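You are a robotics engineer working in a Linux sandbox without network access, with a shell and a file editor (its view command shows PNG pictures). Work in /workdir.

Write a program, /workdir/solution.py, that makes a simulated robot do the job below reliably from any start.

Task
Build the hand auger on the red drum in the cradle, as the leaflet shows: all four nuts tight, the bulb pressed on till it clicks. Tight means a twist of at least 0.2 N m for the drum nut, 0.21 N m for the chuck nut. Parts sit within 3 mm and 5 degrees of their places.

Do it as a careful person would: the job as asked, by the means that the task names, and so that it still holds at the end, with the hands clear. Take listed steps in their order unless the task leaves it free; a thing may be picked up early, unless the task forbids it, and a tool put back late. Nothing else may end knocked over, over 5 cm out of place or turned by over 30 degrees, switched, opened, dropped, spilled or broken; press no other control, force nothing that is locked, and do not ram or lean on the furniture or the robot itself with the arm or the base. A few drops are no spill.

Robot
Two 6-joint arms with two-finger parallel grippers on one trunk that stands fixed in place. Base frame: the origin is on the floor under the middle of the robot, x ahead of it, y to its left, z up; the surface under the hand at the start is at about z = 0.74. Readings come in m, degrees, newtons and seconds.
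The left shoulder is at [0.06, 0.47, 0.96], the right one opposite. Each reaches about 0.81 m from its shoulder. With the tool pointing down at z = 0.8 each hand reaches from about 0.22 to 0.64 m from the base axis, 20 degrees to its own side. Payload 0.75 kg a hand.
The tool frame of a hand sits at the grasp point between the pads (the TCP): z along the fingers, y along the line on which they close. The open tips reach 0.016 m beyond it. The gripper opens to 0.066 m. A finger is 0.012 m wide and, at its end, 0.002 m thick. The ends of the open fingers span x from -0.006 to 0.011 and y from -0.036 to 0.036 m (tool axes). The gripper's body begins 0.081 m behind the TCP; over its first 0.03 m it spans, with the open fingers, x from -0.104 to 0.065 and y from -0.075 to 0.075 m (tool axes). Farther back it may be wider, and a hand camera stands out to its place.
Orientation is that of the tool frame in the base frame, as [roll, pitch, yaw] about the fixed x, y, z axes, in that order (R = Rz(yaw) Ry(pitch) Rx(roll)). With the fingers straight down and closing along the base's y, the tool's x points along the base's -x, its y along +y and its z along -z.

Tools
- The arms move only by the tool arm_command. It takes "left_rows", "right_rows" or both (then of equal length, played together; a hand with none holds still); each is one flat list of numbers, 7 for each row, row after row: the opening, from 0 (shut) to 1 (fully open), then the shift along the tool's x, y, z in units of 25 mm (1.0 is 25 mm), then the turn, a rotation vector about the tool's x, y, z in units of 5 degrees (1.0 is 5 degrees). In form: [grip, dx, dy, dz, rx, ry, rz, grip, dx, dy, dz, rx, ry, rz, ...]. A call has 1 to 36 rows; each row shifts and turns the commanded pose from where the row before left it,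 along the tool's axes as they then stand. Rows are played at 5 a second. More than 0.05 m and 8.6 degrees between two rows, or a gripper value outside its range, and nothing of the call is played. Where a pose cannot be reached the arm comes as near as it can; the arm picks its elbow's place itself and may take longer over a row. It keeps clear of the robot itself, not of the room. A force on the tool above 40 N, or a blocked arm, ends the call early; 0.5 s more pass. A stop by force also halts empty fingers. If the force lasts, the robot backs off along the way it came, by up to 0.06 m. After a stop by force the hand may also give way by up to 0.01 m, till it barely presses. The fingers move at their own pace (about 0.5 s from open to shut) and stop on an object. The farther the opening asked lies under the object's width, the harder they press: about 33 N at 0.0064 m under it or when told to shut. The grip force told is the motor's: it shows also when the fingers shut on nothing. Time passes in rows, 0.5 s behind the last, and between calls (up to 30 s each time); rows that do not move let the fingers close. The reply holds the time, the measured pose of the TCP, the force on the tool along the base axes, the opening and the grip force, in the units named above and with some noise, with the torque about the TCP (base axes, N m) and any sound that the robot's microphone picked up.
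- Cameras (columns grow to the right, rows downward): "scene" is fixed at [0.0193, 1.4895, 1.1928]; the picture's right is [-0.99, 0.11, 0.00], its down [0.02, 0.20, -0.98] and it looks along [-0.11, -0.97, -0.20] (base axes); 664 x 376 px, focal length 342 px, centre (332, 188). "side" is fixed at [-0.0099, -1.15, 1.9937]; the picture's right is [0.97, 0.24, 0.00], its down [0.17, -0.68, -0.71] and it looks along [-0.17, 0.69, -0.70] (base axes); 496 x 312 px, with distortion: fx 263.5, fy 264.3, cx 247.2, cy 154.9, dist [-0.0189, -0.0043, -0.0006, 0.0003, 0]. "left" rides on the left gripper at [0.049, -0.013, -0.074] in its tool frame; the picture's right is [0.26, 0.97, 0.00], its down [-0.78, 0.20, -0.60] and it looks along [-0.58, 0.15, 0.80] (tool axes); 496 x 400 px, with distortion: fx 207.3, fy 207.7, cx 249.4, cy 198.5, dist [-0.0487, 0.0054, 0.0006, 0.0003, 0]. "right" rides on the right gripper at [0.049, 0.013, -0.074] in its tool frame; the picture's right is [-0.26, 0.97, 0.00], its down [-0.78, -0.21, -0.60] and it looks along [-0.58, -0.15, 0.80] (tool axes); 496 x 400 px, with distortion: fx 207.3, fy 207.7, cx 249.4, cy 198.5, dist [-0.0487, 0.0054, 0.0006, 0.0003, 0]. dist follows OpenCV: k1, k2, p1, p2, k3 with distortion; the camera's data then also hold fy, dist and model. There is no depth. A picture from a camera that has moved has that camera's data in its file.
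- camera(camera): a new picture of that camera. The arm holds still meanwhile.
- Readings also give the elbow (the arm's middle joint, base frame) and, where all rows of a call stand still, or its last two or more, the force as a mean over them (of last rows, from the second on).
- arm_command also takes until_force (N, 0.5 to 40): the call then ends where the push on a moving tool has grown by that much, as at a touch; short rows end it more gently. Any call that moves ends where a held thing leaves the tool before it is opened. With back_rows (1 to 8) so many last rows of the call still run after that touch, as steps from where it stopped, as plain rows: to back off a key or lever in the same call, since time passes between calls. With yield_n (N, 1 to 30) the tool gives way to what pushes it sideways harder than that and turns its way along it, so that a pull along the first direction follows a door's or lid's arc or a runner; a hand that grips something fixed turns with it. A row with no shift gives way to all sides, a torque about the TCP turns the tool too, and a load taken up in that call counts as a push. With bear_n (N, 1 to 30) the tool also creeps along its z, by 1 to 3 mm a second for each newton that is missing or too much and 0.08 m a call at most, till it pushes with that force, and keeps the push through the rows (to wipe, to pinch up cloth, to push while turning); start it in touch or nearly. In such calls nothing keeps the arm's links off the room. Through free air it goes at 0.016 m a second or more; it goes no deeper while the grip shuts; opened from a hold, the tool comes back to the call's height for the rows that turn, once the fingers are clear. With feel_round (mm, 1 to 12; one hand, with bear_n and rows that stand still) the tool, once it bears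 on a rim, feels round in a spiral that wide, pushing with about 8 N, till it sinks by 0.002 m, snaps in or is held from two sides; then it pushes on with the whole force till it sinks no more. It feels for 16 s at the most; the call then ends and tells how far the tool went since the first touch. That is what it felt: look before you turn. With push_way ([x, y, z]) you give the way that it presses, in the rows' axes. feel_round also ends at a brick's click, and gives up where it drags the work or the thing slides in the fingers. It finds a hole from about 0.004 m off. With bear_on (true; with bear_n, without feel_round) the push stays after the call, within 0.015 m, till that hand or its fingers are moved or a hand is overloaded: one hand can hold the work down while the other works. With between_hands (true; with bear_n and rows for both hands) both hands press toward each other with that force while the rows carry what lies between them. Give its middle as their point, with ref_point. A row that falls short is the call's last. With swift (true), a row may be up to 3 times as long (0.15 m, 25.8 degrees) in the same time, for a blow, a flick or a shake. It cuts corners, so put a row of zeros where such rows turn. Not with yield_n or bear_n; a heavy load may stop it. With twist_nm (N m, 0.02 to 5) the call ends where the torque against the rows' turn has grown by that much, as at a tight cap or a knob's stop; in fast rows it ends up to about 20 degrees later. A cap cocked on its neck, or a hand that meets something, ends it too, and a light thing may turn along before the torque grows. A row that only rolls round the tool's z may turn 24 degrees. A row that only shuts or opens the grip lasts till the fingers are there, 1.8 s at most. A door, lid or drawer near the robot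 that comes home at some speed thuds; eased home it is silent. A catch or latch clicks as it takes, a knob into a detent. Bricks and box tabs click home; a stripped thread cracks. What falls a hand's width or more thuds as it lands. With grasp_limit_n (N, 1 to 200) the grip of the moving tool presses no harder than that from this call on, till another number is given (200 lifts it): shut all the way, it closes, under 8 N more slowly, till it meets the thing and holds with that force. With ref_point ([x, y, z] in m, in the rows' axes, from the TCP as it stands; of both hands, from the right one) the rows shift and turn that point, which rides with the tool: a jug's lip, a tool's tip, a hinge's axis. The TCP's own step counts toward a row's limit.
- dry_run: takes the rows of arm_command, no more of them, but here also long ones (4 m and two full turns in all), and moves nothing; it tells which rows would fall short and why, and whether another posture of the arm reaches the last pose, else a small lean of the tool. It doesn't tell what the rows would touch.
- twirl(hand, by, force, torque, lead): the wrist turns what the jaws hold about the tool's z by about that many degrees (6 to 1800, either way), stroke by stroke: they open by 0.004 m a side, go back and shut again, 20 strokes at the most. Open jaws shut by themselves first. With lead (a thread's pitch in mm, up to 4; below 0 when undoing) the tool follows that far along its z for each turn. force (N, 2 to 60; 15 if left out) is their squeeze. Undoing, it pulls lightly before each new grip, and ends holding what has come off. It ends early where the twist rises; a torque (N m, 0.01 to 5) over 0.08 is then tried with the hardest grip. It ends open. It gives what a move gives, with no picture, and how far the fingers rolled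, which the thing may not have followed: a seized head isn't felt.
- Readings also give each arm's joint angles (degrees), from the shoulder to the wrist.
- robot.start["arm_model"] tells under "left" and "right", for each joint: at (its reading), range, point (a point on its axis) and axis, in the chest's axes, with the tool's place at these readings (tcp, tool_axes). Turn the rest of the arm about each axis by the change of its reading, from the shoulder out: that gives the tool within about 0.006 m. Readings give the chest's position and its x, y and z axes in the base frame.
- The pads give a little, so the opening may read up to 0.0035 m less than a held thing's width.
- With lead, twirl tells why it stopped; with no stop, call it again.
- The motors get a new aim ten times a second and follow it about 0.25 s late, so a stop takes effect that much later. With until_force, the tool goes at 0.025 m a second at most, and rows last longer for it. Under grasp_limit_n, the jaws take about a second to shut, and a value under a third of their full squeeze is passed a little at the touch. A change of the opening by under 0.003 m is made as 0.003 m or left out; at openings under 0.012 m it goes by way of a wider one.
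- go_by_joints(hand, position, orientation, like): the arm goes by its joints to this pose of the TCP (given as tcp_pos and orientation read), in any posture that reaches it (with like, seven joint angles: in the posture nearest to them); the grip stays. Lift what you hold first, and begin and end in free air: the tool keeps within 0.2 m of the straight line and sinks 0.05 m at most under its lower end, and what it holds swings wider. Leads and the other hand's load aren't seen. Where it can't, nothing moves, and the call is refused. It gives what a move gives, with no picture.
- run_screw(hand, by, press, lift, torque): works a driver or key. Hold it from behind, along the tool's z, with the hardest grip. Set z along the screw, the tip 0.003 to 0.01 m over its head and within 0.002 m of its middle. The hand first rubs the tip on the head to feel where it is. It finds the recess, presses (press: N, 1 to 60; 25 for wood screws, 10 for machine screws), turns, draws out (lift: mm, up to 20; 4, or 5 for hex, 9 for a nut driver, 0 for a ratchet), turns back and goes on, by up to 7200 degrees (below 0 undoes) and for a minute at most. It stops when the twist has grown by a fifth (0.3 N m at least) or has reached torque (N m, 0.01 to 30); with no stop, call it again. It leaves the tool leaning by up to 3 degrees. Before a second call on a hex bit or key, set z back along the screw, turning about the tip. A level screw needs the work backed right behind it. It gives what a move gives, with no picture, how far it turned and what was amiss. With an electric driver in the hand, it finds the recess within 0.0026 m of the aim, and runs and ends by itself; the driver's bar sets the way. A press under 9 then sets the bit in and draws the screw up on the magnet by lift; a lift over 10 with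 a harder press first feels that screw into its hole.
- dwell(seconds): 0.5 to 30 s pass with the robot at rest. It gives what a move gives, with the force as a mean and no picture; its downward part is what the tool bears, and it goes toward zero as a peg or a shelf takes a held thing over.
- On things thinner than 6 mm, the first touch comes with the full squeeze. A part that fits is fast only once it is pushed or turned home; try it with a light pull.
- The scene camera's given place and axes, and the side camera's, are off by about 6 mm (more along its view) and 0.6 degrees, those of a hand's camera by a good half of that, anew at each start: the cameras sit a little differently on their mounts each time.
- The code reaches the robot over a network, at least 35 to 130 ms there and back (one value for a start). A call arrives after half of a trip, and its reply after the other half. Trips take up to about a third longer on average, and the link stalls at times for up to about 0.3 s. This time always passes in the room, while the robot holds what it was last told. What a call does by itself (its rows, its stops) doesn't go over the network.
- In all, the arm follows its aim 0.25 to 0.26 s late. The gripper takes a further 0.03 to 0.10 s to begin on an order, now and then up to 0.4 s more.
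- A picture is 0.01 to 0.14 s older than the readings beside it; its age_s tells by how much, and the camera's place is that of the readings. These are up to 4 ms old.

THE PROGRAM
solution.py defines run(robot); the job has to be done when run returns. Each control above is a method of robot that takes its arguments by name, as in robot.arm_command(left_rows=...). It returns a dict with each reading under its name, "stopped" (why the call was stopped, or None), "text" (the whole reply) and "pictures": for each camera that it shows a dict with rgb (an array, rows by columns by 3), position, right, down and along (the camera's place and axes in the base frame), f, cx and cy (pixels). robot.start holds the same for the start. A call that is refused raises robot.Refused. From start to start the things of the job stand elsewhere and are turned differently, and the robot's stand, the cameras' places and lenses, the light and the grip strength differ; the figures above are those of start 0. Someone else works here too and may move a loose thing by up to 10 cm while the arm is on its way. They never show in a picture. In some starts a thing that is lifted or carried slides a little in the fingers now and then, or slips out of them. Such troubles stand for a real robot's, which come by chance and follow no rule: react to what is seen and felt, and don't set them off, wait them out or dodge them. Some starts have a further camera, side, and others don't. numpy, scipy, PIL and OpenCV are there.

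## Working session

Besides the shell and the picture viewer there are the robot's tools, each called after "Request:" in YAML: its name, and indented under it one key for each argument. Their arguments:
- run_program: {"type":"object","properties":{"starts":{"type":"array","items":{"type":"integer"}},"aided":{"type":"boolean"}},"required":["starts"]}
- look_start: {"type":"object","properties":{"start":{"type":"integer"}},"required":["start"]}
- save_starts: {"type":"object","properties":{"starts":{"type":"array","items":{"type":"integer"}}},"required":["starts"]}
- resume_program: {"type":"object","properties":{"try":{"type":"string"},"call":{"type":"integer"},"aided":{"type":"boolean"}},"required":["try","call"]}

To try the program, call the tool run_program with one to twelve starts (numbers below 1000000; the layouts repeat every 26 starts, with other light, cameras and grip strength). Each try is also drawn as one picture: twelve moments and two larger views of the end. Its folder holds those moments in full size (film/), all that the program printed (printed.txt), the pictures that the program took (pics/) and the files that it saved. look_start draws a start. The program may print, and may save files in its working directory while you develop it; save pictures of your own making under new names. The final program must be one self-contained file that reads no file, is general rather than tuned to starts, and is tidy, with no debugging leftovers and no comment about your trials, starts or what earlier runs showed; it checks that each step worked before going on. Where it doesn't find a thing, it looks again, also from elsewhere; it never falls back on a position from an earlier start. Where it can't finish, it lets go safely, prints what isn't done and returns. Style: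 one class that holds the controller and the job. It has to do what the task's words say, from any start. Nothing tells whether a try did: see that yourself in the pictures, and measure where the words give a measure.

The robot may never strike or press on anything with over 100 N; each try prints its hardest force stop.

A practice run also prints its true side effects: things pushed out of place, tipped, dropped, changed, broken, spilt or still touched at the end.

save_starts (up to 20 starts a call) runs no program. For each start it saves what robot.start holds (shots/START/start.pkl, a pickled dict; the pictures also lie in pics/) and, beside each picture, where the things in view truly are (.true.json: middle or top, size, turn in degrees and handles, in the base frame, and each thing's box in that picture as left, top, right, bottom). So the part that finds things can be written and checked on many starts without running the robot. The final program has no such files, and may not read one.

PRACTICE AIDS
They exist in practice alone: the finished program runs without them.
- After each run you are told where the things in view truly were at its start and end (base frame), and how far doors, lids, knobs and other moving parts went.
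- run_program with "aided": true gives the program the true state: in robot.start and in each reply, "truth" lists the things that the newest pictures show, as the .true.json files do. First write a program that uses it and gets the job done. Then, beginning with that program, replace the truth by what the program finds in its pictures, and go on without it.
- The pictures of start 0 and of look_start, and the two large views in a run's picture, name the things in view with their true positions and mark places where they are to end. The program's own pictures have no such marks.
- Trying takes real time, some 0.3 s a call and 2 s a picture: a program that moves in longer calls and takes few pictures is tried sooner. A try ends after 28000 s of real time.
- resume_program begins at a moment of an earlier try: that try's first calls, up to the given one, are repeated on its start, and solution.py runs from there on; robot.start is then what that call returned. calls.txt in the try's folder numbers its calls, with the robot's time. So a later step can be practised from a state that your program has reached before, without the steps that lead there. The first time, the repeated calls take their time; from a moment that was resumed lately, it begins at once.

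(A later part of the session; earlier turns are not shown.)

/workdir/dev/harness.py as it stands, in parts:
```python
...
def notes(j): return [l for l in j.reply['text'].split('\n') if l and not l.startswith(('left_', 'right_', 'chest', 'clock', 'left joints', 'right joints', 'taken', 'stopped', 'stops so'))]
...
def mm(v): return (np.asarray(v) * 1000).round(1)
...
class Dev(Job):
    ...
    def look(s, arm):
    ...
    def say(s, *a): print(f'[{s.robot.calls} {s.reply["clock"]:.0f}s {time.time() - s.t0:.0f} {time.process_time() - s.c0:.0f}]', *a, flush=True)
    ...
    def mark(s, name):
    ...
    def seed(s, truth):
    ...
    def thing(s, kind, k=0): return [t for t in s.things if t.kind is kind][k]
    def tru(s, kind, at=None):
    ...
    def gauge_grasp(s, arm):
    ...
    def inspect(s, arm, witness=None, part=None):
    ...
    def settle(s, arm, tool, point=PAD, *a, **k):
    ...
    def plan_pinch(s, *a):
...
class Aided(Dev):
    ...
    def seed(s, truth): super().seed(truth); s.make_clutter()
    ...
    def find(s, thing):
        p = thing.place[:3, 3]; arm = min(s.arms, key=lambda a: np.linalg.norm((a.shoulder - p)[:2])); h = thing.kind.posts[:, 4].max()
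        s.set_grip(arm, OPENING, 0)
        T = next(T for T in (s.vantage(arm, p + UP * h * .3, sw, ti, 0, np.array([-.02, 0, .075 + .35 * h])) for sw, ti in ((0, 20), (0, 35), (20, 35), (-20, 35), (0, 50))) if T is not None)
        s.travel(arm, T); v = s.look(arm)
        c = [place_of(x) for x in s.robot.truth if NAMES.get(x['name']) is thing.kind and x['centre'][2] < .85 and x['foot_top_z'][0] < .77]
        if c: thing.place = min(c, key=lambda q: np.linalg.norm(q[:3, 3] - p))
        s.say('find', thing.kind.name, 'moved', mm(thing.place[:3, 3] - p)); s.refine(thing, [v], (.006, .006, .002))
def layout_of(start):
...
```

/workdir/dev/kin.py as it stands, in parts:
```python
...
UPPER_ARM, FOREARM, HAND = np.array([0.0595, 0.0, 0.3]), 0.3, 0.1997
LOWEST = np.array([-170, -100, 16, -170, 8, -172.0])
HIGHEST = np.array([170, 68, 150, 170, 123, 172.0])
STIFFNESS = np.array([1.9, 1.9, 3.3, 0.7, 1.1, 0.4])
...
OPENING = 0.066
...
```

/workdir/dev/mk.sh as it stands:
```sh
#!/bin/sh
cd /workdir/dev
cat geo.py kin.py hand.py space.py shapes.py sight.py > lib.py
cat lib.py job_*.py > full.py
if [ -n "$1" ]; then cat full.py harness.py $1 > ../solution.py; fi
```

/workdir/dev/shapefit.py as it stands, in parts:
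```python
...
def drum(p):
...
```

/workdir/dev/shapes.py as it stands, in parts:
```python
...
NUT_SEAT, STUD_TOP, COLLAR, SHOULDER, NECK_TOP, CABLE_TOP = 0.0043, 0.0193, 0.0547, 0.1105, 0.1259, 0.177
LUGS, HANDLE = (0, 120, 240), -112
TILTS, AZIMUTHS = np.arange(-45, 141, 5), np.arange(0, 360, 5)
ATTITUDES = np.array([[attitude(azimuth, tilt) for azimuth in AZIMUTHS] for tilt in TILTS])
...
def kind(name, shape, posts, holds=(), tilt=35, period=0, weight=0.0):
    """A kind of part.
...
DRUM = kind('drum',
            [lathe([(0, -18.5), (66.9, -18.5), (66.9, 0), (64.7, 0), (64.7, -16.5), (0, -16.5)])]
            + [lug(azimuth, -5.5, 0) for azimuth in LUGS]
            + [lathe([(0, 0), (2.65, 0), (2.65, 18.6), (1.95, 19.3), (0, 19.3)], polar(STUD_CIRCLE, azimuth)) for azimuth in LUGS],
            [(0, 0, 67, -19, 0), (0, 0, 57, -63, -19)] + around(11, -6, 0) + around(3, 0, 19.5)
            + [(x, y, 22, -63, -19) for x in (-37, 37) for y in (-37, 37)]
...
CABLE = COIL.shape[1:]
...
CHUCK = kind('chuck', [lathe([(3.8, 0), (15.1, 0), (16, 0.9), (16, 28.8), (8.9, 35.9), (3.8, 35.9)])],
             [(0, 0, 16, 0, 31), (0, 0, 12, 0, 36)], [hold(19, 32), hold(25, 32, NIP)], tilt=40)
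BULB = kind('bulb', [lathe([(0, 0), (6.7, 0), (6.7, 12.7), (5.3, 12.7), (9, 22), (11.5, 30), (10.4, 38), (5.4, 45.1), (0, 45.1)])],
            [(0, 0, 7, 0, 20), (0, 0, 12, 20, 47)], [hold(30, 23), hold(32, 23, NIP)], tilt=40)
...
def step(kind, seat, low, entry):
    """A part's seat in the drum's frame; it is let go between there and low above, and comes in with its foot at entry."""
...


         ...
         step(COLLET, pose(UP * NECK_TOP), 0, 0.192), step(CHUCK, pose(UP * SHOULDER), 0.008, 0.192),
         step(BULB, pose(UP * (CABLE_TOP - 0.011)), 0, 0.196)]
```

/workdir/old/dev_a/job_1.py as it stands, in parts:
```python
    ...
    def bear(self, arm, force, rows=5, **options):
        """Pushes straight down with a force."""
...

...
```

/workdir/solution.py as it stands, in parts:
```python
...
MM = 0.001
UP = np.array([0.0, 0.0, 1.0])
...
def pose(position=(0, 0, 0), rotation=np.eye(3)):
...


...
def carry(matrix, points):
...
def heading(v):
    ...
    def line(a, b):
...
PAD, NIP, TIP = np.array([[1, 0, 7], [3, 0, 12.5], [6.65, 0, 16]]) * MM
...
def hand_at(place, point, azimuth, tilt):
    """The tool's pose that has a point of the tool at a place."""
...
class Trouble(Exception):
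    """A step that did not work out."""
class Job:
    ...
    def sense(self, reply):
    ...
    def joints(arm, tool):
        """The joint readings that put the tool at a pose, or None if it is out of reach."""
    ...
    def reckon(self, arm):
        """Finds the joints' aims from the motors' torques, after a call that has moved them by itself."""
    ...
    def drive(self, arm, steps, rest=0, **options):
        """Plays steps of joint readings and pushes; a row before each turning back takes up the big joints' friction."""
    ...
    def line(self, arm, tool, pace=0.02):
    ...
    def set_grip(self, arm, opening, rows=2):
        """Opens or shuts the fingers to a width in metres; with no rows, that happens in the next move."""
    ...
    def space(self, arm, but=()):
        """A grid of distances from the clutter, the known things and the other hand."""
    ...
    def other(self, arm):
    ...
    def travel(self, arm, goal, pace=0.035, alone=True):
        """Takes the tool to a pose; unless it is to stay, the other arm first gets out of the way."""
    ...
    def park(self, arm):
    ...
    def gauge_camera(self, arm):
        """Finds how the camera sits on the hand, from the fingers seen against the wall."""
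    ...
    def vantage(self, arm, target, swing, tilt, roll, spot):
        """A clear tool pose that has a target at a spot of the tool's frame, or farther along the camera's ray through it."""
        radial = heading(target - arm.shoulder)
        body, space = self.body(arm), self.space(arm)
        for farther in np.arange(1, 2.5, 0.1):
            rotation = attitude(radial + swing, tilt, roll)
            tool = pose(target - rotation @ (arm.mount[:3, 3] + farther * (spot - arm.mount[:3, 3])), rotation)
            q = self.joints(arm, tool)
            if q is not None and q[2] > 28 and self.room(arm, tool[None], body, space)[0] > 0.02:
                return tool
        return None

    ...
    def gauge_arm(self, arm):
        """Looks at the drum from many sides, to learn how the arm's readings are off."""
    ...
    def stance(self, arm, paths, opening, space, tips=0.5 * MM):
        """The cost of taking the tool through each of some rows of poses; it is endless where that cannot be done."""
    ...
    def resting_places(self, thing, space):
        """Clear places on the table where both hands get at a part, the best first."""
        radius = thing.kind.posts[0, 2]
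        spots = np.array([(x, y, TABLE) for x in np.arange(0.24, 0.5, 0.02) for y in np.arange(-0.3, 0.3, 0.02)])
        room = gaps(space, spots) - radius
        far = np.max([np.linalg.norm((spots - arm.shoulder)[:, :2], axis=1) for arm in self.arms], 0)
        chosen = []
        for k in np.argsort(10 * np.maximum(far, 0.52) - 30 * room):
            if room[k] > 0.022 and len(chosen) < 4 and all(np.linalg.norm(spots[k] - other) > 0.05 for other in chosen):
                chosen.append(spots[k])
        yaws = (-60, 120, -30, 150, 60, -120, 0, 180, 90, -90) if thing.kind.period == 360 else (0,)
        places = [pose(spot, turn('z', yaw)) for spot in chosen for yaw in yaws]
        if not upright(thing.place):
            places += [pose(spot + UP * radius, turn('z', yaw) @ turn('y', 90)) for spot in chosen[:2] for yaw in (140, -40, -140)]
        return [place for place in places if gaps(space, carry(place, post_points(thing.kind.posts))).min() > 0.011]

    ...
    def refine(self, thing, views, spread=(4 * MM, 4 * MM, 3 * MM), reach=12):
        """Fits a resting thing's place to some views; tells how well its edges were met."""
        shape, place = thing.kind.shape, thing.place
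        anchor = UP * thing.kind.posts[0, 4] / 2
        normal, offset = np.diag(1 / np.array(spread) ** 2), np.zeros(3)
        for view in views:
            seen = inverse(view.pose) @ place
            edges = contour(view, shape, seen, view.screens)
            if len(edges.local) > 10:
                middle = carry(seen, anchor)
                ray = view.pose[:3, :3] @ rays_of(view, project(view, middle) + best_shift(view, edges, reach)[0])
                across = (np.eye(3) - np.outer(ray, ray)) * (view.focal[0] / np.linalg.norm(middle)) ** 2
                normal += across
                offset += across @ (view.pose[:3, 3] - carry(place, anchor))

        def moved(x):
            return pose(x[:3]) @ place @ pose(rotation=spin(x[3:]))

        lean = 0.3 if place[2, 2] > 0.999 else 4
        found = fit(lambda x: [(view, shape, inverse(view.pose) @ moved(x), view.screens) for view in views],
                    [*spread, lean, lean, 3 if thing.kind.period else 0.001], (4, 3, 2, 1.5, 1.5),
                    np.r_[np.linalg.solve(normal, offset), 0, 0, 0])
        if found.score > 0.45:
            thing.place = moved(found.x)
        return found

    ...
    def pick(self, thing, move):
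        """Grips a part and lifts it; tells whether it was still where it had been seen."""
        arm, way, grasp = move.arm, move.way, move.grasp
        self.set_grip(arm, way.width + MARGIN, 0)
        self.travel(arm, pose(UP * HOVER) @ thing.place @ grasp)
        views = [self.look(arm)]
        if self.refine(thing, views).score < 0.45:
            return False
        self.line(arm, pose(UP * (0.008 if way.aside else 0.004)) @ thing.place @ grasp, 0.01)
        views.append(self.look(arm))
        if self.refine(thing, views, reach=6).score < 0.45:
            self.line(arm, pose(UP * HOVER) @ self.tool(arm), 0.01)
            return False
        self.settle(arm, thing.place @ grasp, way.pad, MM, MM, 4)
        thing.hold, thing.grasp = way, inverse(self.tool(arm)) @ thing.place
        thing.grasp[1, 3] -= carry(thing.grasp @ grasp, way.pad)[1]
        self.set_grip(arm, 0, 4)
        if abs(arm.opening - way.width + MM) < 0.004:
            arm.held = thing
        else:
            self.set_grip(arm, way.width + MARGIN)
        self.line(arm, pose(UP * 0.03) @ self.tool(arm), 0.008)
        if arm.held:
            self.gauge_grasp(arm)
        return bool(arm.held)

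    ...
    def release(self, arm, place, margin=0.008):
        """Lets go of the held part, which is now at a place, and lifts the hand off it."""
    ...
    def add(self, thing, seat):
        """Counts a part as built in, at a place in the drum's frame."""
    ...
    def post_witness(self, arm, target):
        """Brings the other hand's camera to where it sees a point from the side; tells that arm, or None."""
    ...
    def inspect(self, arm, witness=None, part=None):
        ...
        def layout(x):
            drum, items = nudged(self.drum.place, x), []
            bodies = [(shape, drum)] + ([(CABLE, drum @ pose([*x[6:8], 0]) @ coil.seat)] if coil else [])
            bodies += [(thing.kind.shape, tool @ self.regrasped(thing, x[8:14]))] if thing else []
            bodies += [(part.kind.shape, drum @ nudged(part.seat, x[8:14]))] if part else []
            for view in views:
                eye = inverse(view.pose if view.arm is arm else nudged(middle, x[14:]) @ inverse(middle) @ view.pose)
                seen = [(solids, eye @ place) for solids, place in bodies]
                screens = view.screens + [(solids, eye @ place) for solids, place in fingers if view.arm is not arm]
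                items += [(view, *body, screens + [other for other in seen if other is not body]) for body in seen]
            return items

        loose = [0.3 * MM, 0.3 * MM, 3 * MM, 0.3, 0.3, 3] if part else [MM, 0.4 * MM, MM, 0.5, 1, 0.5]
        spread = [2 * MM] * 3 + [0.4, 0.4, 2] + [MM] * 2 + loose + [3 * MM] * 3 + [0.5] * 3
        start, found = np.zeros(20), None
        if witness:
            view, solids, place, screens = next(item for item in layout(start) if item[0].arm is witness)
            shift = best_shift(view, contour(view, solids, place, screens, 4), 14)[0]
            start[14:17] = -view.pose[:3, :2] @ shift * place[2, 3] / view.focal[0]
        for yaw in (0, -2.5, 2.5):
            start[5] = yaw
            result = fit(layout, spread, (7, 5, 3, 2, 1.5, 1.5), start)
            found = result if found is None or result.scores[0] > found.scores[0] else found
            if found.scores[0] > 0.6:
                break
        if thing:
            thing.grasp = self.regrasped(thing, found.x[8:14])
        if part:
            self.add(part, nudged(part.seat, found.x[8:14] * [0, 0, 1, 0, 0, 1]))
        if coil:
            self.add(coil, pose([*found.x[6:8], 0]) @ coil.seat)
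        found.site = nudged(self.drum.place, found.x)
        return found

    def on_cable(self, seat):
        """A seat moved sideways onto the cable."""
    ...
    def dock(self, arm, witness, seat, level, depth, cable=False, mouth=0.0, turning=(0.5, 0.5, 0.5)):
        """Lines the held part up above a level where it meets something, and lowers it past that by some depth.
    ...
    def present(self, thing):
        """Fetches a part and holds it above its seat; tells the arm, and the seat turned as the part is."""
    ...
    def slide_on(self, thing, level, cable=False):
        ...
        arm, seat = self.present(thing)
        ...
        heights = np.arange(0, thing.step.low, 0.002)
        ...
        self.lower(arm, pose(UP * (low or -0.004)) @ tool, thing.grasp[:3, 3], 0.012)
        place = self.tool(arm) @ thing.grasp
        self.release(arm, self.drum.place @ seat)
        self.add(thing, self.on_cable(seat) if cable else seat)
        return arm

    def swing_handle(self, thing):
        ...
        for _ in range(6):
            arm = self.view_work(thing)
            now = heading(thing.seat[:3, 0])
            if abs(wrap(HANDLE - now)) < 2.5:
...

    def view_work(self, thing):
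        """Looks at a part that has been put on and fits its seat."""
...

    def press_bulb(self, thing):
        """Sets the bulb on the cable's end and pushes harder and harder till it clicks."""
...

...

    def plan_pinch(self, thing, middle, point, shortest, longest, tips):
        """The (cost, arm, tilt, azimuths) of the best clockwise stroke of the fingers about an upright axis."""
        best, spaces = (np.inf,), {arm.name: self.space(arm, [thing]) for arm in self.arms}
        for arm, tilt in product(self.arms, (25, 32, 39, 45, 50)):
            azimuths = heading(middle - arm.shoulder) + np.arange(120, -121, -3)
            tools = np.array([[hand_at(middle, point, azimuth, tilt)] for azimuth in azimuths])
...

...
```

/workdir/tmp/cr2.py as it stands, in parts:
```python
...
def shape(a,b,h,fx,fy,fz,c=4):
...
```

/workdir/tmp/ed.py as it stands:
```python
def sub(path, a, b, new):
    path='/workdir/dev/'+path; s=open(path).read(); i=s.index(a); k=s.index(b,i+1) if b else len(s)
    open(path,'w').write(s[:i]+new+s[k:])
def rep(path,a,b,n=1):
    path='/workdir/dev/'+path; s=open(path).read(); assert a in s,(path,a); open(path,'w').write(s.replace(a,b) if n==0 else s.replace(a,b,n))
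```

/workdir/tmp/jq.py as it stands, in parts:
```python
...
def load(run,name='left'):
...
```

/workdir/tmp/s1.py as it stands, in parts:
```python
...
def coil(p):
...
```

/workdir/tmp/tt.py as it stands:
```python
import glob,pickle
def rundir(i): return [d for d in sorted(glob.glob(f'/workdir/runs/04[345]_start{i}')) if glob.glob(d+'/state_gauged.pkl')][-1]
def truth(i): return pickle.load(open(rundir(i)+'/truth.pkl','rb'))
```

```bash
cd /workdir; cp -r dev old/dev_c; cat > tmp/p1.py <<'EOF'
from ed import *
rep('kin.py',"LOWEST = np.array([-170, -100, 16, -170, 8, -172.0])\nHIGHEST = np.array([170, 68, 150, 170, 123, 172.0])","LOWEST = np.array([-105, -50, 16, -170, 8, -172.0])\nHIGHEST = np.array([105, 68, 145, 170, 123, 172.0])")
rep('shapes.py',"step(BULB, pose(UP * (CABLE_TOP - 0.011)), 0, 0.196)","step(BULB, pose(UP * (CABLE_TOP - 0.0085)), 0, 0.196)")
rep('job_2.py',"[(CABLE, drum @ pose([*x[6:8], 0]) @ coil.seat)]","[(CABLE, drum @ pose([*x[6:8], coil.seat[2, 3]]))]")
rep('job_2.py',"""        spread = [2 * MM] * 3 + [0.4, 0.4, 2] + [MM] * 2 + loose + [3 * MM] * 3 + [0.5] * 3
        start, found = np.zeros(20), None
""","""        slack = min(CABLE_SLACK.get(other.kind.name, 2 * MM) for other in self.things if other.seat is not None)
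        spread = [2 * MM] * 3 + [0.4, 0.4, 2] + [slack] * 2 + loose + [3 * MM] * 3 + [0.5] * 3
        start, found = np.zeros(20), None
        start[6:8] = np.clip(coil.seat[:2, 3], -slack, slack) if coil else 0
""")
rep('job_2.py',"self.add(coil, pose([*found.x[6:8], 0]) @ coil.seat)","self.add(coil, pose([*found.x[6:8], coil.seat[2, 3]]))")
rep('shapes.py',"LUGS, HANDLE = (0, 120, 240), -112\n","LUGS, HANDLE, CABLE_SLACK = (0, 120, 240), -112, {'cover': 0.6 * MM, 'collet': 0.25 * MM}\n")
rep('job_2.py',"        place = self.tool(arm) @ thing.grasp\n        self.release(arm, self.drum.place @ seat)\n        self.add(thing, self.on_cable(seat) if cable else seat)\n        return arm\n","        self.release(arm, self.drum.place @ seat)\n        self.add(thing, self.on_cable(seat) if cable else seat)\n")
rep('job_2.py',"            arm = self.view_work(thing)\n","            self.view_work(thing)\n")
sub('job_2.py',"    def press_bulb",None,'''    def bear(self, arm, tool, point, forces, give):
        """Pushes down at a pose with growing forces till something snaps; tells whether it did, or None if the tool slid off."""
        q, snapped = self.joints(arm, tool), False
        for force in forces:
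            self.drive(arm, [(q, -UP * (force - 2)), (q, -UP * force)], 2)
            miss = self.miss(arm, tool, point)
            self.say('   push', force, mm(miss[:3]), self.reply[arm.name + '_force'], notes(self))
            snapped = any(sound in self.reply['text'] for sound in ('snap', 'click'))
            if snapped or np.linalg.norm(miss[:3]) > give:
                snapped = snapped or None
                break
        self.drive(arm, [(arm.q, -UP * force * share) for share in (0.6, 0.3, 0)])
        return snapped

    def set_bulb(self, thing):
        """Sets the bulb on the cable's end, and tries with a light push that it is borne there."""
        arm, seat = self.present(thing)
        witness = self.post_witness(arm, self.drum.place[:3, 3] + UP * (CABLE_TOP - 0.02))
        for _ in range(3):
            tool = self.dock(arm, witness, seat, CABLE_TOP - seat[2, 3], 0.006, True)
            if self.bear(arm, pose(UP * 0.0025) @ tool, thing.grasp[:3, 3], (3, 5), 0.005) is not None:
                self.release(arm, self.drum.place @ seat)
                return self.add(thing, self.on_cable(pose(UP * 0.0025) @ seat))
            self.line(arm, pose(UP * 0.022) @ tool, 0.008)
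            self.gauge_grasp(arm)
        raise Trouble('the bulb does not go onto the cable')

    def press_bulb(self, thing):
        """Pushes on the bulb's top with the shut fingertips till it clicks."""
        top, best = UP * BULB.shape[0].outline[-1, 1], (np.inf,)
        for arm, swing, tilt in product(self.arms, (0, -25, 25), (15, 25, 35, 45, 55)):
            azimuth = heading(thing.place[:3, 3] - arm.shoulder) + swing
            path = np.array([hand_at(carry(thing.place, top) + UP * rise, TIP, azimuth, tilt) for rise in (0, 0.03)])
            cost = self.stance(arm, path[None], 0, self.space(arm, [thing]))[0] + tilt / 40 + abs(swing) / 50
            best = min(best, (cost, arm, azimuth, tilt), key=lambda way: way[0])
        if best[0] == np.inf:
            raise Trouble('the bulb is out of reach')
        _, arm, azimuth, tilt = best
        for _ in range(3):
            self.set_grip(arm, 0.03, 0)
            self.travel(arm, hand_at(carry(thing.place, top) + UP * 0.012, TIP, azimuth, tilt))
            site = self.inspect(arm, self.post_witness(arm, thing.place[:3, 3]), thing).site
            tool = hand_at(carry(site @ thing.seat, top), TIP, azimuth, tilt)
            self.set_grip(arm, 0, 0)
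            self.settle(arm, pose(UP * 0.004) @ tool, TIP, 0.7 * MM)
            snapped = self.bear(arm, tool, TIP, range(4, 31, 3), 0.006)
            self.line(arm, pose(UP * 0.025) @ tool, 0.01)
            if snapped:
                return self.add(thing, self.on_cable(thing.step.seat))
        raise Trouble('the bulb does not click on')
''')
rep('job_3.py',"product(self.arms, (25, 32, 39, 45, 50))","product(self.arms, tilts)")
rep('job_3.py',"shortest, longest, tips):","shortest, longest, tips, tilts=(0, 8, 16, 25, 32, 39, 45, 50)):")
rep('job_3.py',"np.arange(120, -121, -3)","np.arange(150, -151, -3)")
rep('job_1.py',"if found.score > 0.45:","if found.score > 0.28:")
rep('job_1.py',".score < 0.45:",".score < 0.28:",0)
rep('job_1.py',"np.arange(0.24, 0.5, 0.02)","np.arange(0.3, 0.5, 0.02)")
rep('job_0.py',"if q is not None and q[2] > 28 and","if q is not None and 28 < q[2] < 135 and")
rep('harness.py',"for sw, ti in ((0, 20), (0, 35),","for sw, ti in ((0, 20), (0, 0), (0, -15), (0, 35),")
EOF
cd tmp; python3 p1.py; cd ..; cat > dev/e14.py <<'EOF'
def begin(robot): return Aided(robot)
def calibrate(j):
    L,R=j.arms; j.park(R); j.robot.tag='cam'
    for a in (L,R): j.gauge_camera(a)
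    j.seed(pickle.load(open([d for d in sorted(glob.glob(f'/workdir/runs/04[345]_start{layout_of(j.robot.start)}/truth.pkl'))][-1],'rb'))); j.robot.tag='gauge'
    for a in (R,L): j.gauge_arm(a)
    j.mark('gauged')
def attempt(j,name,f,*a,fatal=True):
    import traceback
    j.robot.tag=name; j.say('=====',name)
    try: r=f(*a); j.say('result',r)
    except Exception:
        traceback.print_exc(file=sys.stdout)
        if fatal or any(a.held for a in j.arms): raise
    j.mark(name)
def probe(j,thing,z,point,tips,longest):
    mid=carry(j.drum.place,[*thing.seat[:2,3],z]); w=j.plan_pinch(thing,mid,point,24,longest,tips,(0,))
    if w[0]==np.inf: return
    _,arm,tilt,az=w; op=thing.kind.width+.008
    j.set_grip(arm,op,0); j.travel(arm,hand_at(mid+UP*.03,point,az[0],0)); j.line(arm,hand_at(mid+UP*.014,point,az[0],0),.01)
    mid=carry(j.inspect(arm,part=thing).site,[*thing.seat[:2,3],z])
    j.settle(arm,hand_at(mid+UP*.012,point,az[0],0),point,.7*MM)
    for k in range(2):
        j.line(arm,hand_at(mid,point,az[0],0),.01); j.settle(arm,hand_at(mid,point,az[0],0),point,.7*MM,tries=2)
        j.set_grip(arm,0,4); o=[]
        for a in az[1:]:
            j.drive(arm,[(j.joints(arm,hand_at(mid,point,a,0)),0.)]); o.append((arm.q[5],j.reply[arm.name+'_ft_torque'][2],arm.opening*1000))
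        o=np.array(o); j.say('PROBE',thing.kind.name,j.reply[arm.name+'_grip_force'],'\n  q6',(o[:,0]-o[0,0]).round(),'\n  tq',o[:,1],'\n  op',o[:,2])
        j.set_grip(arm,op); o=[]
        for a in az[::-1][::4]:
            j.drive(arm,[(j.joints(arm,hand_at(mid,point,a,0)),0.)]); o.append(j.reply[arm.name+'_ft_torque'][2])
        j.look(arm); j.say('  back',np.array(o),j.tru(thing.kind,thing.place[:3,3]),j.tru(DRUM))
    if thing.kind is CHUCK:
        j.sense(j.robot.twirl(hand=arm.name,by=180,force=60,torque=.6,lead=1.5)); j.reckon(arm); j.say('TWIRL',notes(j)); arm.grip=min(arm.opening/OPENING,1)
        j.look(arm); j.say('  after',j.tru(thing.kind,thing.place[:3,3]),j.tru(DRUM))
    j.line(arm,pose(UP*.03)@j.tool(arm),.01)
def main(j):
    calibrate(j); coil,cover,n0,n1,n2,ring,grip,collet,chuck,bulb=j.parts
    attempt(j,'gather',j.gather)
    attempt(j,'coil',j.seat_coil,coil)
    attempt(j,'cover',j.seat_cover,cover)
    for k,n in enumerate((n0,n1,n2)):
        attempt(j,f'start{k}',j.start_nut,n,fatal=False)
        if n.seat is not None: attempt(j,f'roll{k}',j.roll_nut,n,fatal=False)
    for k,n in enumerate((n0,n1,n2)):
        if n.seat is not None:
            attempt(j,f'tight{k}',j.tighten_nut,n,fatal=False)
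            attempt(j,f'probe{k}',probe,j,n,STUD_TOP-.008,TIP,MM,60,fatal=False)
    attempt(j,'collet',j.slide_on,collet,CABLE_TOP,True)
    attempt(j,'chuck',j.slide_on,chuck,CABLE_TOP-.03)
    attempt(j,'screw',j.screw_chuck,chuck)
    attempt(j,'probec',probe,j,chuck,SHOULDER+.02,PAD,2*MM,90,fatal=False)
    attempt(j,'bulb',j.set_bulb,bulb)
    attempt(j,'press',j.press_bulb,bulb); j.view_work(bulb)
EOF
dev/mk.sh e14.py; python3 -c "
import sys; sys.path.insert(0,'tmp')
from tt import *
for i in range(26): print(i,[t['centre'][:2] for t in truth(i) if t['name']=='auger drum'][0],end='; ')
"; python3 -m pyflakes solution.py 2>/dev/null | head; python3 -c "exec(open('solution.py').read())"
```

```text
0 [0.538, 0.1]; 1 [0.538, 0.15]; 2 [0.537, 0.1]; 3 [0.488, 0.0]; 4 [0.538, 0.1]; 5 [0.437, 0.15]; 6 [0.488, 0.2]; 7 [0.487, 0.1]; 8 [0.488, 0.1]; 9 [0.488, 0.15]; 10 [0.488, -0.1]; 11 [0.487, 0.2]; 12 [0.488, 0.1]; 13 [0.488, 0.05]; 14 [0.538, 0.2]; 15 [0.487, 0.1]; 16 [0.537, 0.05]; 17 [0.538, 0.1]; 18 [0.487, 0.15]; 19 [0.487, 0.0]; 20 [0.488, 0.0]; 21 [0.538, 0.05]; 22 [0.538, 0.15]; 23 [0.488, 0.05]; 24 [0.488, 0.0]; 25 [0.588, 0.0]; 
```

Request:
run_program:
  starts: [15,0,5,6,16,18]
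  aided: true

```text
start 15: the program ran to its end; ended at 1758 s after 1020 calls; force stops 1, the hardest at 40 N; side effects: none; picture: runs/047_start15/film.png
truly, at the start (base frame, m): cable coil middle [0.575, 0.281, 0.838], turned -178.0 degrees; drum cover middle [0.356, 0.376, 0.804], turned -110.0 degrees; thrust ring middle [0.534, -0.085, 0.744], turned 137.0 degrees; pistol grip middle [0.699, -0.129, 0.763], turned -123.0 degrees; cable collet middle [0.562, -0.208, 0.747], turned 60.0 degrees; drum nut middle [0.374, 0.076, 0.747], turned 154.0 degrees; drum nut middle [0.325, 0.105, 0.747], turned 7.0 degrees; chuck nut middle [0.366, 0.164, 0.758], turned 101.0 degrees; auger bulb middle [0.613, 0.062, 0.763], turned 119.0 degrees; auger parts board middle [0.35, -0.115, 0.749], turned -90.0 degrees; short sleeve middle [0.417, -0.319, 0.762], turned -90.0 degrees; thick washer middle [0.357, -0.319, 0.758], turned -90.0 degrees; short sleeve middle [0.417, -0.373, 0.762], turned -90.0 degrees; thick washer middle [0.357, -0.373, 0.758], turned -90.0 degrees; sleeve board middle [0.385, -0.4, 0.751], turned -90.0 degrees; long sleeve middle [0.417, -0.427, 0.766], turned -90.0 degrees
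truly, at the end (base frame, m): cable coil middle [0.475, 0.099, 0.882], turned 162.0 degrees; drum cover middle [0.468, 0.089, 0.866], turned 148.0 degrees; thrust ring middle [0.534, -0.085, 0.744], turned 137.0 degrees; pistol grip middle [0.466, -0.089, 0.763], turned -90.0 degrees; drum nut middle [0.558, 0.097, 0.814], turned 7.0 degrees; drum nut middle [0.431, 0.029, 0.814], turned -36.0 degrees; chuck nut middle [0.474, 0.1, 0.933], turned 19.0 degrees; auger bulb middle [0.475, 0.099, 0.993], turned 122.0 degrees; auger drum middle [0.488, 0.099, 0.787], turned -92.0 degrees; thumb nut middle [0.357, -0.481, 0.756], turned -90.0 degrees; thumb nut middle [0.357, -0.427, 0.756], turned -90.0 degrees; long sleeve middle [0.417, -0.481, 0.766], turned -90.0 degrees; long sleeve middle [0.417, -0.427, 0.766], turned -90.0 degrees; thick washer middle [0.357, -0.373, 0.758], turned -90.0 degrees; sleeve board middle [0.385, -0.4, 0.751], turned -90.0 degrees; short sleeve middle [0.417, -0.373, 0.762], turned -90.0 degrees
truly, parts that move: light switch rocker turns from -7 (shut) to 7 (open) degrees: 7 at the start, 7 to 7 on the way, 7 at the end

start 0: the program ran to its end; ended at 783 s after 405 calls; force stops 5, the hardest at 58 N; side effects: none; picture: runs/047_start0/film.png
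truly, at the start (base frame, m): cable coil middle [0.625, 0.358, 0.838], turned -96.0 degrees; drum cover middle [0.421, 0.311, 0.804], turned -60.0 degrees; thrust ring middle [0.614, 0.204, 0.744], turned 58.0 degrees; pistol grip middle [0.591, -0.093, 0.763], turned 2.0 degrees; cable collet middle [0.393, 0.027, 0.747], turned 149.0 degrees; drum nut middle [0.321, -0.046, 0.747], turned -125.0 degrees; drum nut middle [0.661, -0.163, 0.747], turned 102.0 degrees; drum nut middle [0.53, -0.211, 0.747], turned -40.0 degrees; chuck nut middle [0.319, -0.193, 0.758], turned 10.0 degrees; auger bulb middle [0.412, -0.236, 0.763], turned 11.0 degrees; auger parts board middle [0.4, -0.115, 0.749], turned -90.0 degrees; auger drum middle [0.538, 0.1, 0.787], turned -90.0 degrees; thick washer middle [0.407, -0.319, 0.758], turned -90.0 degrees; thick washer middle [0.407, -0.373, 0.758], turned -90.0 degrees; sleeve board middle [0.435, -0.4, 0.751], turned -90.0 degrees; thumb nut middle [0.407, -0.427, 0.756], turned -90.0 degrees
truly, at the end (base frame, m): cable coil middle [0.524, 0.101, 0.882], turned -124.0 degrees; drum cover middle [0.519, 0.089, 0.866], turned 151.0 degrees; thrust ring middle [0.614, 0.204, 0.744], turned 58.0 degrees; pistol grip middle [0.591, -0.093, 0.763], turned 2.0 degrees; cable collet middle [0.524, 0.1, 0.937], turned 75.0 degrees; drum nut middle [0.608, 0.102, 0.82], turned 25.0 degrees; drum nut middle [0.483, 0.172, 0.814], turned 88.0 degrees; drum nut middle [0.485, 0.028, 0.814], turned -147.0 degrees; chuck nut middle [0.525, 0.1, 0.938], turned 141.0 degrees; auger bulb middle [0.412, -0.236, 0.763], turned 11.0 degrees; auger drum middle [0.538, 0.101, 0.787], turned -89.0 degrees; auger parts board middle [0.4,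 -0.115, 0.749], turned -90.0 degrees; leaflet middle [0.83, 0.092, 0.873], turned -89.0 degrees
truly, parts that move: light switch rocker turns from -7 (shut) to 7 (open) degrees: 7 at the start, 7 to 7 on the way, 7 at the end
CRASH

start 5: the program ran to its end; ended at 804 s after 413 calls; force stops 0; side effects: none; picture: runs/047_start5/film.png
truly, at the start (base frame, m): cable coil middle [0.529, 0.358, 0.838], turned 170.0 degrees; drum cover middle [0.33, 0.414, 0.804], turned 60.0 degrees; thrust ring middle [0.499, 0.017, 0.744], turned -148.0 degrees; pistol grip middle [0.571, 0.177, 0.763], turned 104.0 degrees; cable collet middle [0.297, 0.001, 0.747], turned 1.0 degrees; drum nut middle [0.278, 0.218, 0.747], turned 85.0 degrees; drum nut middle [0.312, 0.096, 0.747], turned -128.0 degrees; drum nut middle [0.286, -0.14, 0.747], turned 150.0 degrees; chuck nut middle [0.499, -0.168, 0.758], turned 169.0 degrees; auger bulb middle [0.384, 0.022, 0.772], turned 163.0 degrees; auger parts board middle [0.388, -0.06, 0.749], turned -94.0 degrees; auger drum middle [0.437, 0.15, 0.787], turned -90.0 degrees; short sleeve middle [0.367, -0.269, 0.762], turned -90.0 degrees; thick washer middle [0.307, -0.269, 0.758], turned -90.0 degrees; short sleeve middle [0.367, -0.323, 0.762], turned -90.0 degrees; thick washer middle [0.307, -0.323, 0.758], turned -90.0 degrees
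truly, at the end (base frame, m): cable coil middle [0.424, 0.15, 0.882], turned 137.0 degrees; drum cover middle [0.438, 0.149, 0.866], turned -91.0 degrees; thrust ring middle [0.499, 0.017, 0.744], turned -148.0 degrees; pistol grip middle [0.571, 0.177, 0.763], turned 104.0 degrees; cable collet middle [0.423, 0.15, 0.937], turned -87.0 degrees; drum nut middle [0.383, 0.079, 0.814], turned 42.0 degrees; drum nut middle [0.385, 0.223, 0.814], turned 155.0 degrees; chuck nut middle [0.425, 0.149, 0.938], turned 99.0 degrees; auger bulb middle [0.384, 0.022, 0.772], turned 163.0 degrees; auger drum middle [0.438, 0.15, 0.787], turned -91.0 degrees; auger parts board middle [0.388, -0.06, 0.749], turned -94.0 degrees; leaflet middle [0.729, 0.15, 0.873], turned -90.0 degrees
CRASH

start 6: the program ran to its end; ended at 283 s after 176 calls; force stops 1, the hardest at 40 N; side effects: ha cover is still touched; picture: runs/047_start6/film.png
truly, at the start (base frame, m): cable coil middle [0.581, 0.463, 0.838], turned 112.0 degrees; drum cover middle [0.371, 0.411, 0.804], turned -60.0 degrees; thrust ring middle [0.62, 0.252, 0.744], turned 119.0 degrees; pistol grip middle [0.553, -0.077, 0.763], turned -94.0 degrees; cable collet middle [0.288, 0.107, 0.747], turned -163.0 degrees; drum nut middle [0.303, 0.19, 0.747], turned -123.0 degrees; drum nut middle [0.363, 0.156, 0.747], turned -84.0 degrees; chuck nut middle [0.393, -0.144, 0.758], turned -160.0 degrees; auger bulb middle [0.48, 0.053, 0.763], turned 84.0 degrees; auger parts board middle [0.35, -0.015, 0.749], turned -90.0 degrees; thick washer middle [0.357, -0.219, 0.758], turned -90.0 degrees; short sleeve middle [0.417, -0.219, 0.762], turned -90.0 degrees; auger drum middle [0.488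, 0.2, 0.787], turned -90.0 degrees; thick washer middle [0.357, -0.273, 0.758], turned -90.0 degrees; short sleeve middle [0.417, -0.273, 0.762], turned -90.0 degrees; sleeve board middle [0.385, -0.3, 0.751], turned -90.0 degrees
truly, at the end (base frame, m): cable coil middle [0.475, 0.202, 0.882], turned 79.0 degrees; drum cover middle [0.469, 0.19, 0.867], turned 150.0 degrees; thrust ring middle [0.62, 0.252, 0.744], turned 119.0 degrees; pistol grip middle [0.553, -0.077, 0.763], turned -94.0 degrees; chuck nut middle [0.393, -0.144, 0.758], turned -160.0 degrees; auger drum middle [0.488, 0.201, 0.787], turned -90.0 degrees; auger parts board middle [0.35, -0.015, 0.749], turned -90.0 degrees; thumb nut middle [0.357, -0.381, 0.756], turned -90.0 degrees; leaflet middle [0.779, 0.2, 0.873], turned -90.0 degrees; long sleeve middle [0.417, -0.381, 0.766], turned -90.0 degrees; thumb nut middle [0.357, -0.327, 0.756], turned -90.0 degrees; long sleeve middle [0.417, -0.327, 0.766], turned -90.0 degrees; thick washer middle [0.357, -0.273, 0.758], turned -90.0 degrees; cooling fan middle [0.305, -0.65, 0.746], turned -90.0 degrees; sleeve board middle [0.385, -0.3, 0.751], turned -90.0 degrees; short sleeve middle [0.417, -0.273, 0.762], turned -90.0 degrees
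truly, parts that move: light switch rocker turns from -7 (shut) to 7 (open) degrees: 7 at the start, 7 to 7 on the way, 7 at the end
CRASH

start 16: the program ran to its end; ended at 1192 s after 645 calls; force stops 1, the hardest at 40 N; side effects: none; picture: runs/047_start16/film.png
truly, at the start (base frame, m): cable coil middle [0.611, 0.325, 0.838], turned 0.0 degrees; drum cover middle [0.404, 0.257, 0.804], turned 173.0 degrees; thrust ring middle [0.343, 0.063, 0.744], turned 131.0 degrees; pistol grip middle [0.544, -0.124, 0.763], turned 94.0 degrees; cable collet middle [0.328, -0.145, 0.747], turned -131.0 degrees; drum nut middle [0.419, -0.148, 0.756], turned 64.0 degrees; drum nut middle [0.385, -0.295, 0.747], turned 175.0 degrees; drum nut middle [0.583, -0.243, 0.747], turned -1.0 degrees; chuck nut middle [0.42, 0.034, 0.758], turned -75.0 degrees; auger bulb middle [0.384, 0.13, 0.763], turned 166.0 degrees; auger parts board middle [0.407, -0.167, 0.749], turned -91.0 degrees; auger drum middle [0.537, 0.05, 0.787], turned -90.0 degrees; thick washer middle [0.407, -0.369, 0.758], turned -90.0 degrees; thick washer middle [0.407, -0.423, 0.758], turned -90.0 degrees; sleeve board middle [0.435, -0.45, 0.751], turned -90.0 degrees
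truly, at the end (base frame, m): cable coil middle [0.525, 0.049, 0.882], turned -29.0 degrees; drum cover middle [0.52, 0.061, 0.866], turned 28.0 degrees; thrust ring middle [0.343, 0.063, 0.744], turned 131.0 degrees; pistol grip middle [0.544, -0.124, 0.763], turned 94.0 degrees; drum nut middle [0.608, 0.047, 0.814], turned 8.0 degrees; drum nut middle [0.481, -0.021, 0.814], turned -73.0 degrees; chuck nut middle [0.526, 0.05, 0.933], turned -140.0 degrees; auger bulb middle [0.525, 0.049, 0.993], turned 53.0 degrees; auger drum middle [0.538, 0.049, 0.787], turned -92.0 degrees; thumb nut middle [0.407, -0.477, 0.756], turned -90.0 degrees; thick washer middle [0.407, -0.423, 0.758], turned -90.0 degrees; thumb nut middle [0.407, -0.531, 0.756], turned -90.0 degrees; thick washer middle [0.407, -0.369, 0.758], turned -90.0 degrees; long sleeve middle [0.467, -0.477, 0.766], turned -90.0 degrees; sleeve board middle [0.435, -0.45, 0.751], turned -90.0 degrees; long sleeve middle [0.467, -0.531, 0.766], turned -90.0 degrees
truly, parts that move: light switch rocker turns from -7 (shut) to 7 (open) degrees: 7 at the start, 7 to 7 on the way, 7 at the end

start 18: the program ran to its end; ended at 1517 s after 815 calls; force stops 0; side effects: none; picture: runs/047_start18/film.png
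truly, at the start (base frame, m): cable coil middle [0.563, 0.362, 0.838], turned 3.0 degrees; drum cover middle [0.373, 0.396, 0.804], turned 12.0 degrees; thrust ring middle [0.339, 0.218, 0.744], turned 156.0 degrees; pistol grip middle [0.613, 0.206, 0.763], turned 93.0 degrees; cable collet middle [0.567, -0.027, 0.747], turned 127.0 degrees; drum nut middle [0.278, 0.06, 0.747], turned 45.0 degrees; drum nut middle [0.353, -0.194, 0.747], turned 109.0 degrees; chuck nut middle [0.519, 0.012, 0.758], turned 9.0 degrees; auger bulb middle [0.27, -0.088, 0.763], turned -151.0 degrees; auger parts board middle [0.35, -0.065, 0.749], turned -90.0 degrees; thick washer middle [0.357, -0.269, 0.758], turned -90.0 degrees; short sleeve middle [0.417, -0.269, 0.762], turned -90.0 degrees; thick washer middle [0.357, -0.323, 0.758], turned -90.0 degrees; auger drum middle [0.487, 0.15, 0.787], turned -90.0 degrees; short sleeve middle [0.417, -0.323, 0.762], turned -90.0 degrees; sleeve board middle [0.385, -0.35, 0.751], turned -90.0 degrees
truly, at the end (base frame, m): cable coil middle [0.474, 0.149, 0.882], turned -24.0 degrees; drum cover middle [0.469, 0.139, 0.866], turned 149.0 degrees; thrust ring middle [0.339, 0.218, 0.744], turned 156.0 degrees; pistol grip middle [0.579, 0.252, 0.763], turned 91.0 degrees; drum nut middle [0.558, 0.148, 0.814], turned 125.0 degrees; drum nut middle [0.435, 0.223, 0.814], turned 112.0 degrees; drum nut middle [0.432, 0.079, 0.814], turned -54.0 degrees; chuck nut middle [0.476, 0.149, 0.933], turned 2.0 degrees; auger bulb middle [0.474, 0.149, 0.993], turned -52.0 degrees; auger drum middle [0.488, 0.15, 0.787], turned -91.0 degrees; thumb nut middle [0.357, -0.431, 0.756], turned -90.0 degrees; long sleeve middle [0.417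, -0.431, 0.766], turned -90.0 degrees; thumb nut middle [0.357, -0.377, 0.756], turned -90.0 degrees; long sleeve middle [0.417, -0.377, 0.766], turned -90.0 degrees; thick washer middle [0.357, -0.323, 0.758], turned -90.0 degrees; sleeve board middle [0.385, -0.35, 0.751], turned -90.0 degrees
truly, parts that move: light switch rocker turns from -7 (shut) to 7 (open) degrees: 7 at the start, 7 to 7 on the way, 7 at the end
```

```bash
cd /workdir; cat > tmp/f.sh <<'EOF'
#!/bin/sh
# f.sh RUN FROM TO
sed -n "/===== $2/,/MARK ${3:-$2}/p" /workdir/runs/$1/out.txt | sed -E 's/^\[([0-9]+) ([0-9]+)s [0-9]+ [0-9]+\]/\1 \2s/; s/ +/ /g; s/\[ /[/g; s/cable \[[^]]*\] //; s/np.float64//g' | grep -v "^ *File\|^ *~\|^ *\^" | cut -c1-${4:-200}
EOF
chmod +x tmp/f.sh; tmp/f.sh 047_start15 start0 probe2 | grep -v "refine\|grasp\|find\|MARK\|result None" | sed -E 's/inspect .*seat/seat/'
```

```text
166 291s ===== start0
169 301s plan nut [375. 75.7 740.2] left cost 1.61 hold 0 tilt 25 az 44 direct
181 328s bring az -90 q [-28. 54. 45. -27. 71. 69.] turned 20
183 330s inspect [1.6 -1.3 1.8] [-0.1 0. -0.4] part [0. 0. -0.] [0. 0.1 -0. ] [0.55 0. 0.83]
190 341s lower [0.2 0.1 -1.4] -> [0.3 0.4 -2.4] foot z 11.4 F [-0.6, 0.1, 6.3]
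193 345s ===== roll0
193 345s plan roll left [40.04 48. 1. ]
196 358s seat 9.2 ([0.558, 0.1, 0.82], 19.0, 0, [0.813, 0.828])
209 428s ===== start1
212 439s plan nut [325.1 105.7 739.6] left cost 0.6 hold 0 tilt 20 az 82 direct
224 461s bring az -30 q [-39. 19. 104. 4. 37. -13.] turned -105
226 462s inspect [-0.5 -0.3 0.7] [-0.1 -0. -2. ] part [0. -0. -0.1] [0. 0. -0.] [0.71 0. 0.61]
234 474s lower [-0.2 0.2 -0.4] -> [-1.2 0.5 -1.4] foot z 9.2 F [1.5, -2.7, 11.9]
237 478s ===== roll1
237 478s plan roll left [80.04 -48. -1. ]
239 483s seat 9.8 ([0.435, 0.172, 0.82], -108.0, 0, [0.813, 0.828])
 [249] stopped: stopped in row 7 (left hand): the force on the tool passed its limit at 40 N (the readings are from after the stop); the commanded pose is now the mea
251 547s ===== start2
254 556s plan nut [527.7 -20.1 740. ] right cost 1.23 hold 0 tilt 20 az 33 direct
264 569s bring az 30 q [57. 48. 54. -12. 59. 29.] turned -15
266 570s inspect [0.2 -1.1 -0.5] [-0. 0. -1.8] part [0. 0. -0.] [0. 0. -0.] [0.81 0. 0.84]
273 580s lower [-0.2 -0.2 -0.3] -> [-0.8 -0.7 -2.8] foot z 9.7 F [2.3, 4.5, 8.8]
276 584s ===== roll2
276 584s plan roll right [-114.96 48. -1. ]
278 591s seat 11.0 ([0.431, 0.029, 0.82], -17.0, 0, [0.813, 0.828])
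293 676s ===== tight0
293 676s plan pinch 5.32 left 8 [-31. -46.]
293 676s plan pinch 3.12 left 32 [-82. -109.]
Traceback (most recent call last):
TypeError: list indices must be integers or slices, not numpy.bool
293 676s ===== probe0
293 676s plan pinch inf
293 676s ===== tight1
293 676s plan pinch 1.06 left 0 [96. 69.]
293 676s plan pinch 0.95 left 0 [93. 66.]
Traceback (most recent call last):
TypeError: list indices must be integers or slices, not numpy.bool
293 676s ===== probe1
293 676s plan pinch 2.49 left 0 [111. 69.]
297 689s seat 2.6 ([0.436, 0.173, 0.814], -119.0, 0, [0.807, 0.822])
315 707s PROBE nut 22.6 
 q6 [0. 3. 6. 9. 12. 16. 19. 22. 24. 28. 30. 33. 37. 40.] 
 tq [0.28 0.25 0.25 0.3 0.24 0.17 0.17 0.22 0.31 0.3 0.36 0.23 0.19 0.28] 
 op [23.5 23.5 23.5 23.5 23.5 23.5 23.7 23.7 23.7 23.7 23.7 23.7 23.5 23.2]
321 713s back [0.03 -0.03 0. 0.05] ([0.435, 0.173, 0.814], -129.0, 0, [0.807, 0.822]) ([0.487, 0.099, 0.787], -92.0, 0, [0.752, 0.822])
339 730s PROBE nut 21.8 
 q6 [0. 3. 5. 8. 12. 15. 18. 21. 24. 27. 30. 33. 36. 40.] 
 tq [0.2 0.26 0.17 0.32 0.26 0.35 0.23 0.3 0.36 0.26 0.15 0.09 0.16 0.06] 
 op [23.7 23.7 23.7 23.7 23.7 23.7 23.5 23.5 23.5 23.5 22.8 22.3 22.1 18.4]
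345 736s back [-0.01 -0.02 -0.05 -0.07] ([0.433, 0.171, 0.814], -130.0, 0, [0.807, 0.822]) ([0.487, 0.1, 0.787], -90.0, 0, [0.752, 0.822])
346 738s ===== tight2
346 738s plan pinch 0.74 left 0 [-89. -116.]
346 738s plan pinch 0.52 left 0 [-83. -110.]
Traceback (most recent call last):
TypeError: list indices must be integers or slices, not numpy.bool
346 738s ===== probe2
346 738s plan pinch 1.16 left 0 [-77. -137.]
350 749s seat 4.0 ([0.433, 0.028, 0.814], -15.0, 0, [0.807, 0.822])
 [374] stopped: stopped in row 1 (left hand): the held thing left the tool; the commanded pose is now the measured one
378 777s PROBE nut 17.3 
 q6 [0. 3. 6. 9. 12. 15. 18. 21. 24. 27. 29. 33. 36. 39. 42. 43. 48. 51. 54. 57.] 
 tq [0.13 0.17 0.2 0.21 0.24 0.24 0.21 0.12 0.15 0.19 0.21 0.05 0.09 0.18 -0.05 -0.02 0.03 0.02 0.03 0.01] 
 op [23.7 23.7 23.7 23.7 23.7 23.7 23.7 23.2 23. 23. 23. 22.3 21.9 21.6 5.1 0. 0. 0. 0. 0. ]
386 785s back [0.03 -0.03 -0.01 -0.01 -0.02 -0.03] ([0.433, 0.029, 0.814], -33.0, 0, [0.807, 0.822]) ([0.488, 0.1, 0.787], -90.0, 0, [0.752, 0.822])
 [405] stopped: stopped in row 1 (left hand): the held thing left the tool; the commanded pose is now the measured one
410 809s PROBE nut 18.0 
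 q6 [0. 3. 6. 9. 12. 15. 18. 21. 24. 27. 30. 33. 36. 39. 42. 45. 48. 52. 54. 57.] 
 tq [0.13 0.14 0.21 0.26 0.29 0.22 0.14 0.11 0.15 0.21 0.24 0.05 0.12 0.12 -0.02 0.02 0.01 0.02 0.03 0.03] 
 op [23.7 23.7 23.7 23.7 23.7 23.7 23.5 23. 23. 22.8 22.8 21.9 21.4 21.2 0. 0. 0. 0. 0. 0. ]
418 818s back [0.02 -0.03 -0.08 -0.02 -0.01 -0.03] ([0.434, 0.029, 0.814], -34.0, 0, [0.807, 0.822]) ([0.488, 0.101, 0.787], -90.0, 0, [0.752, 0.822])
```

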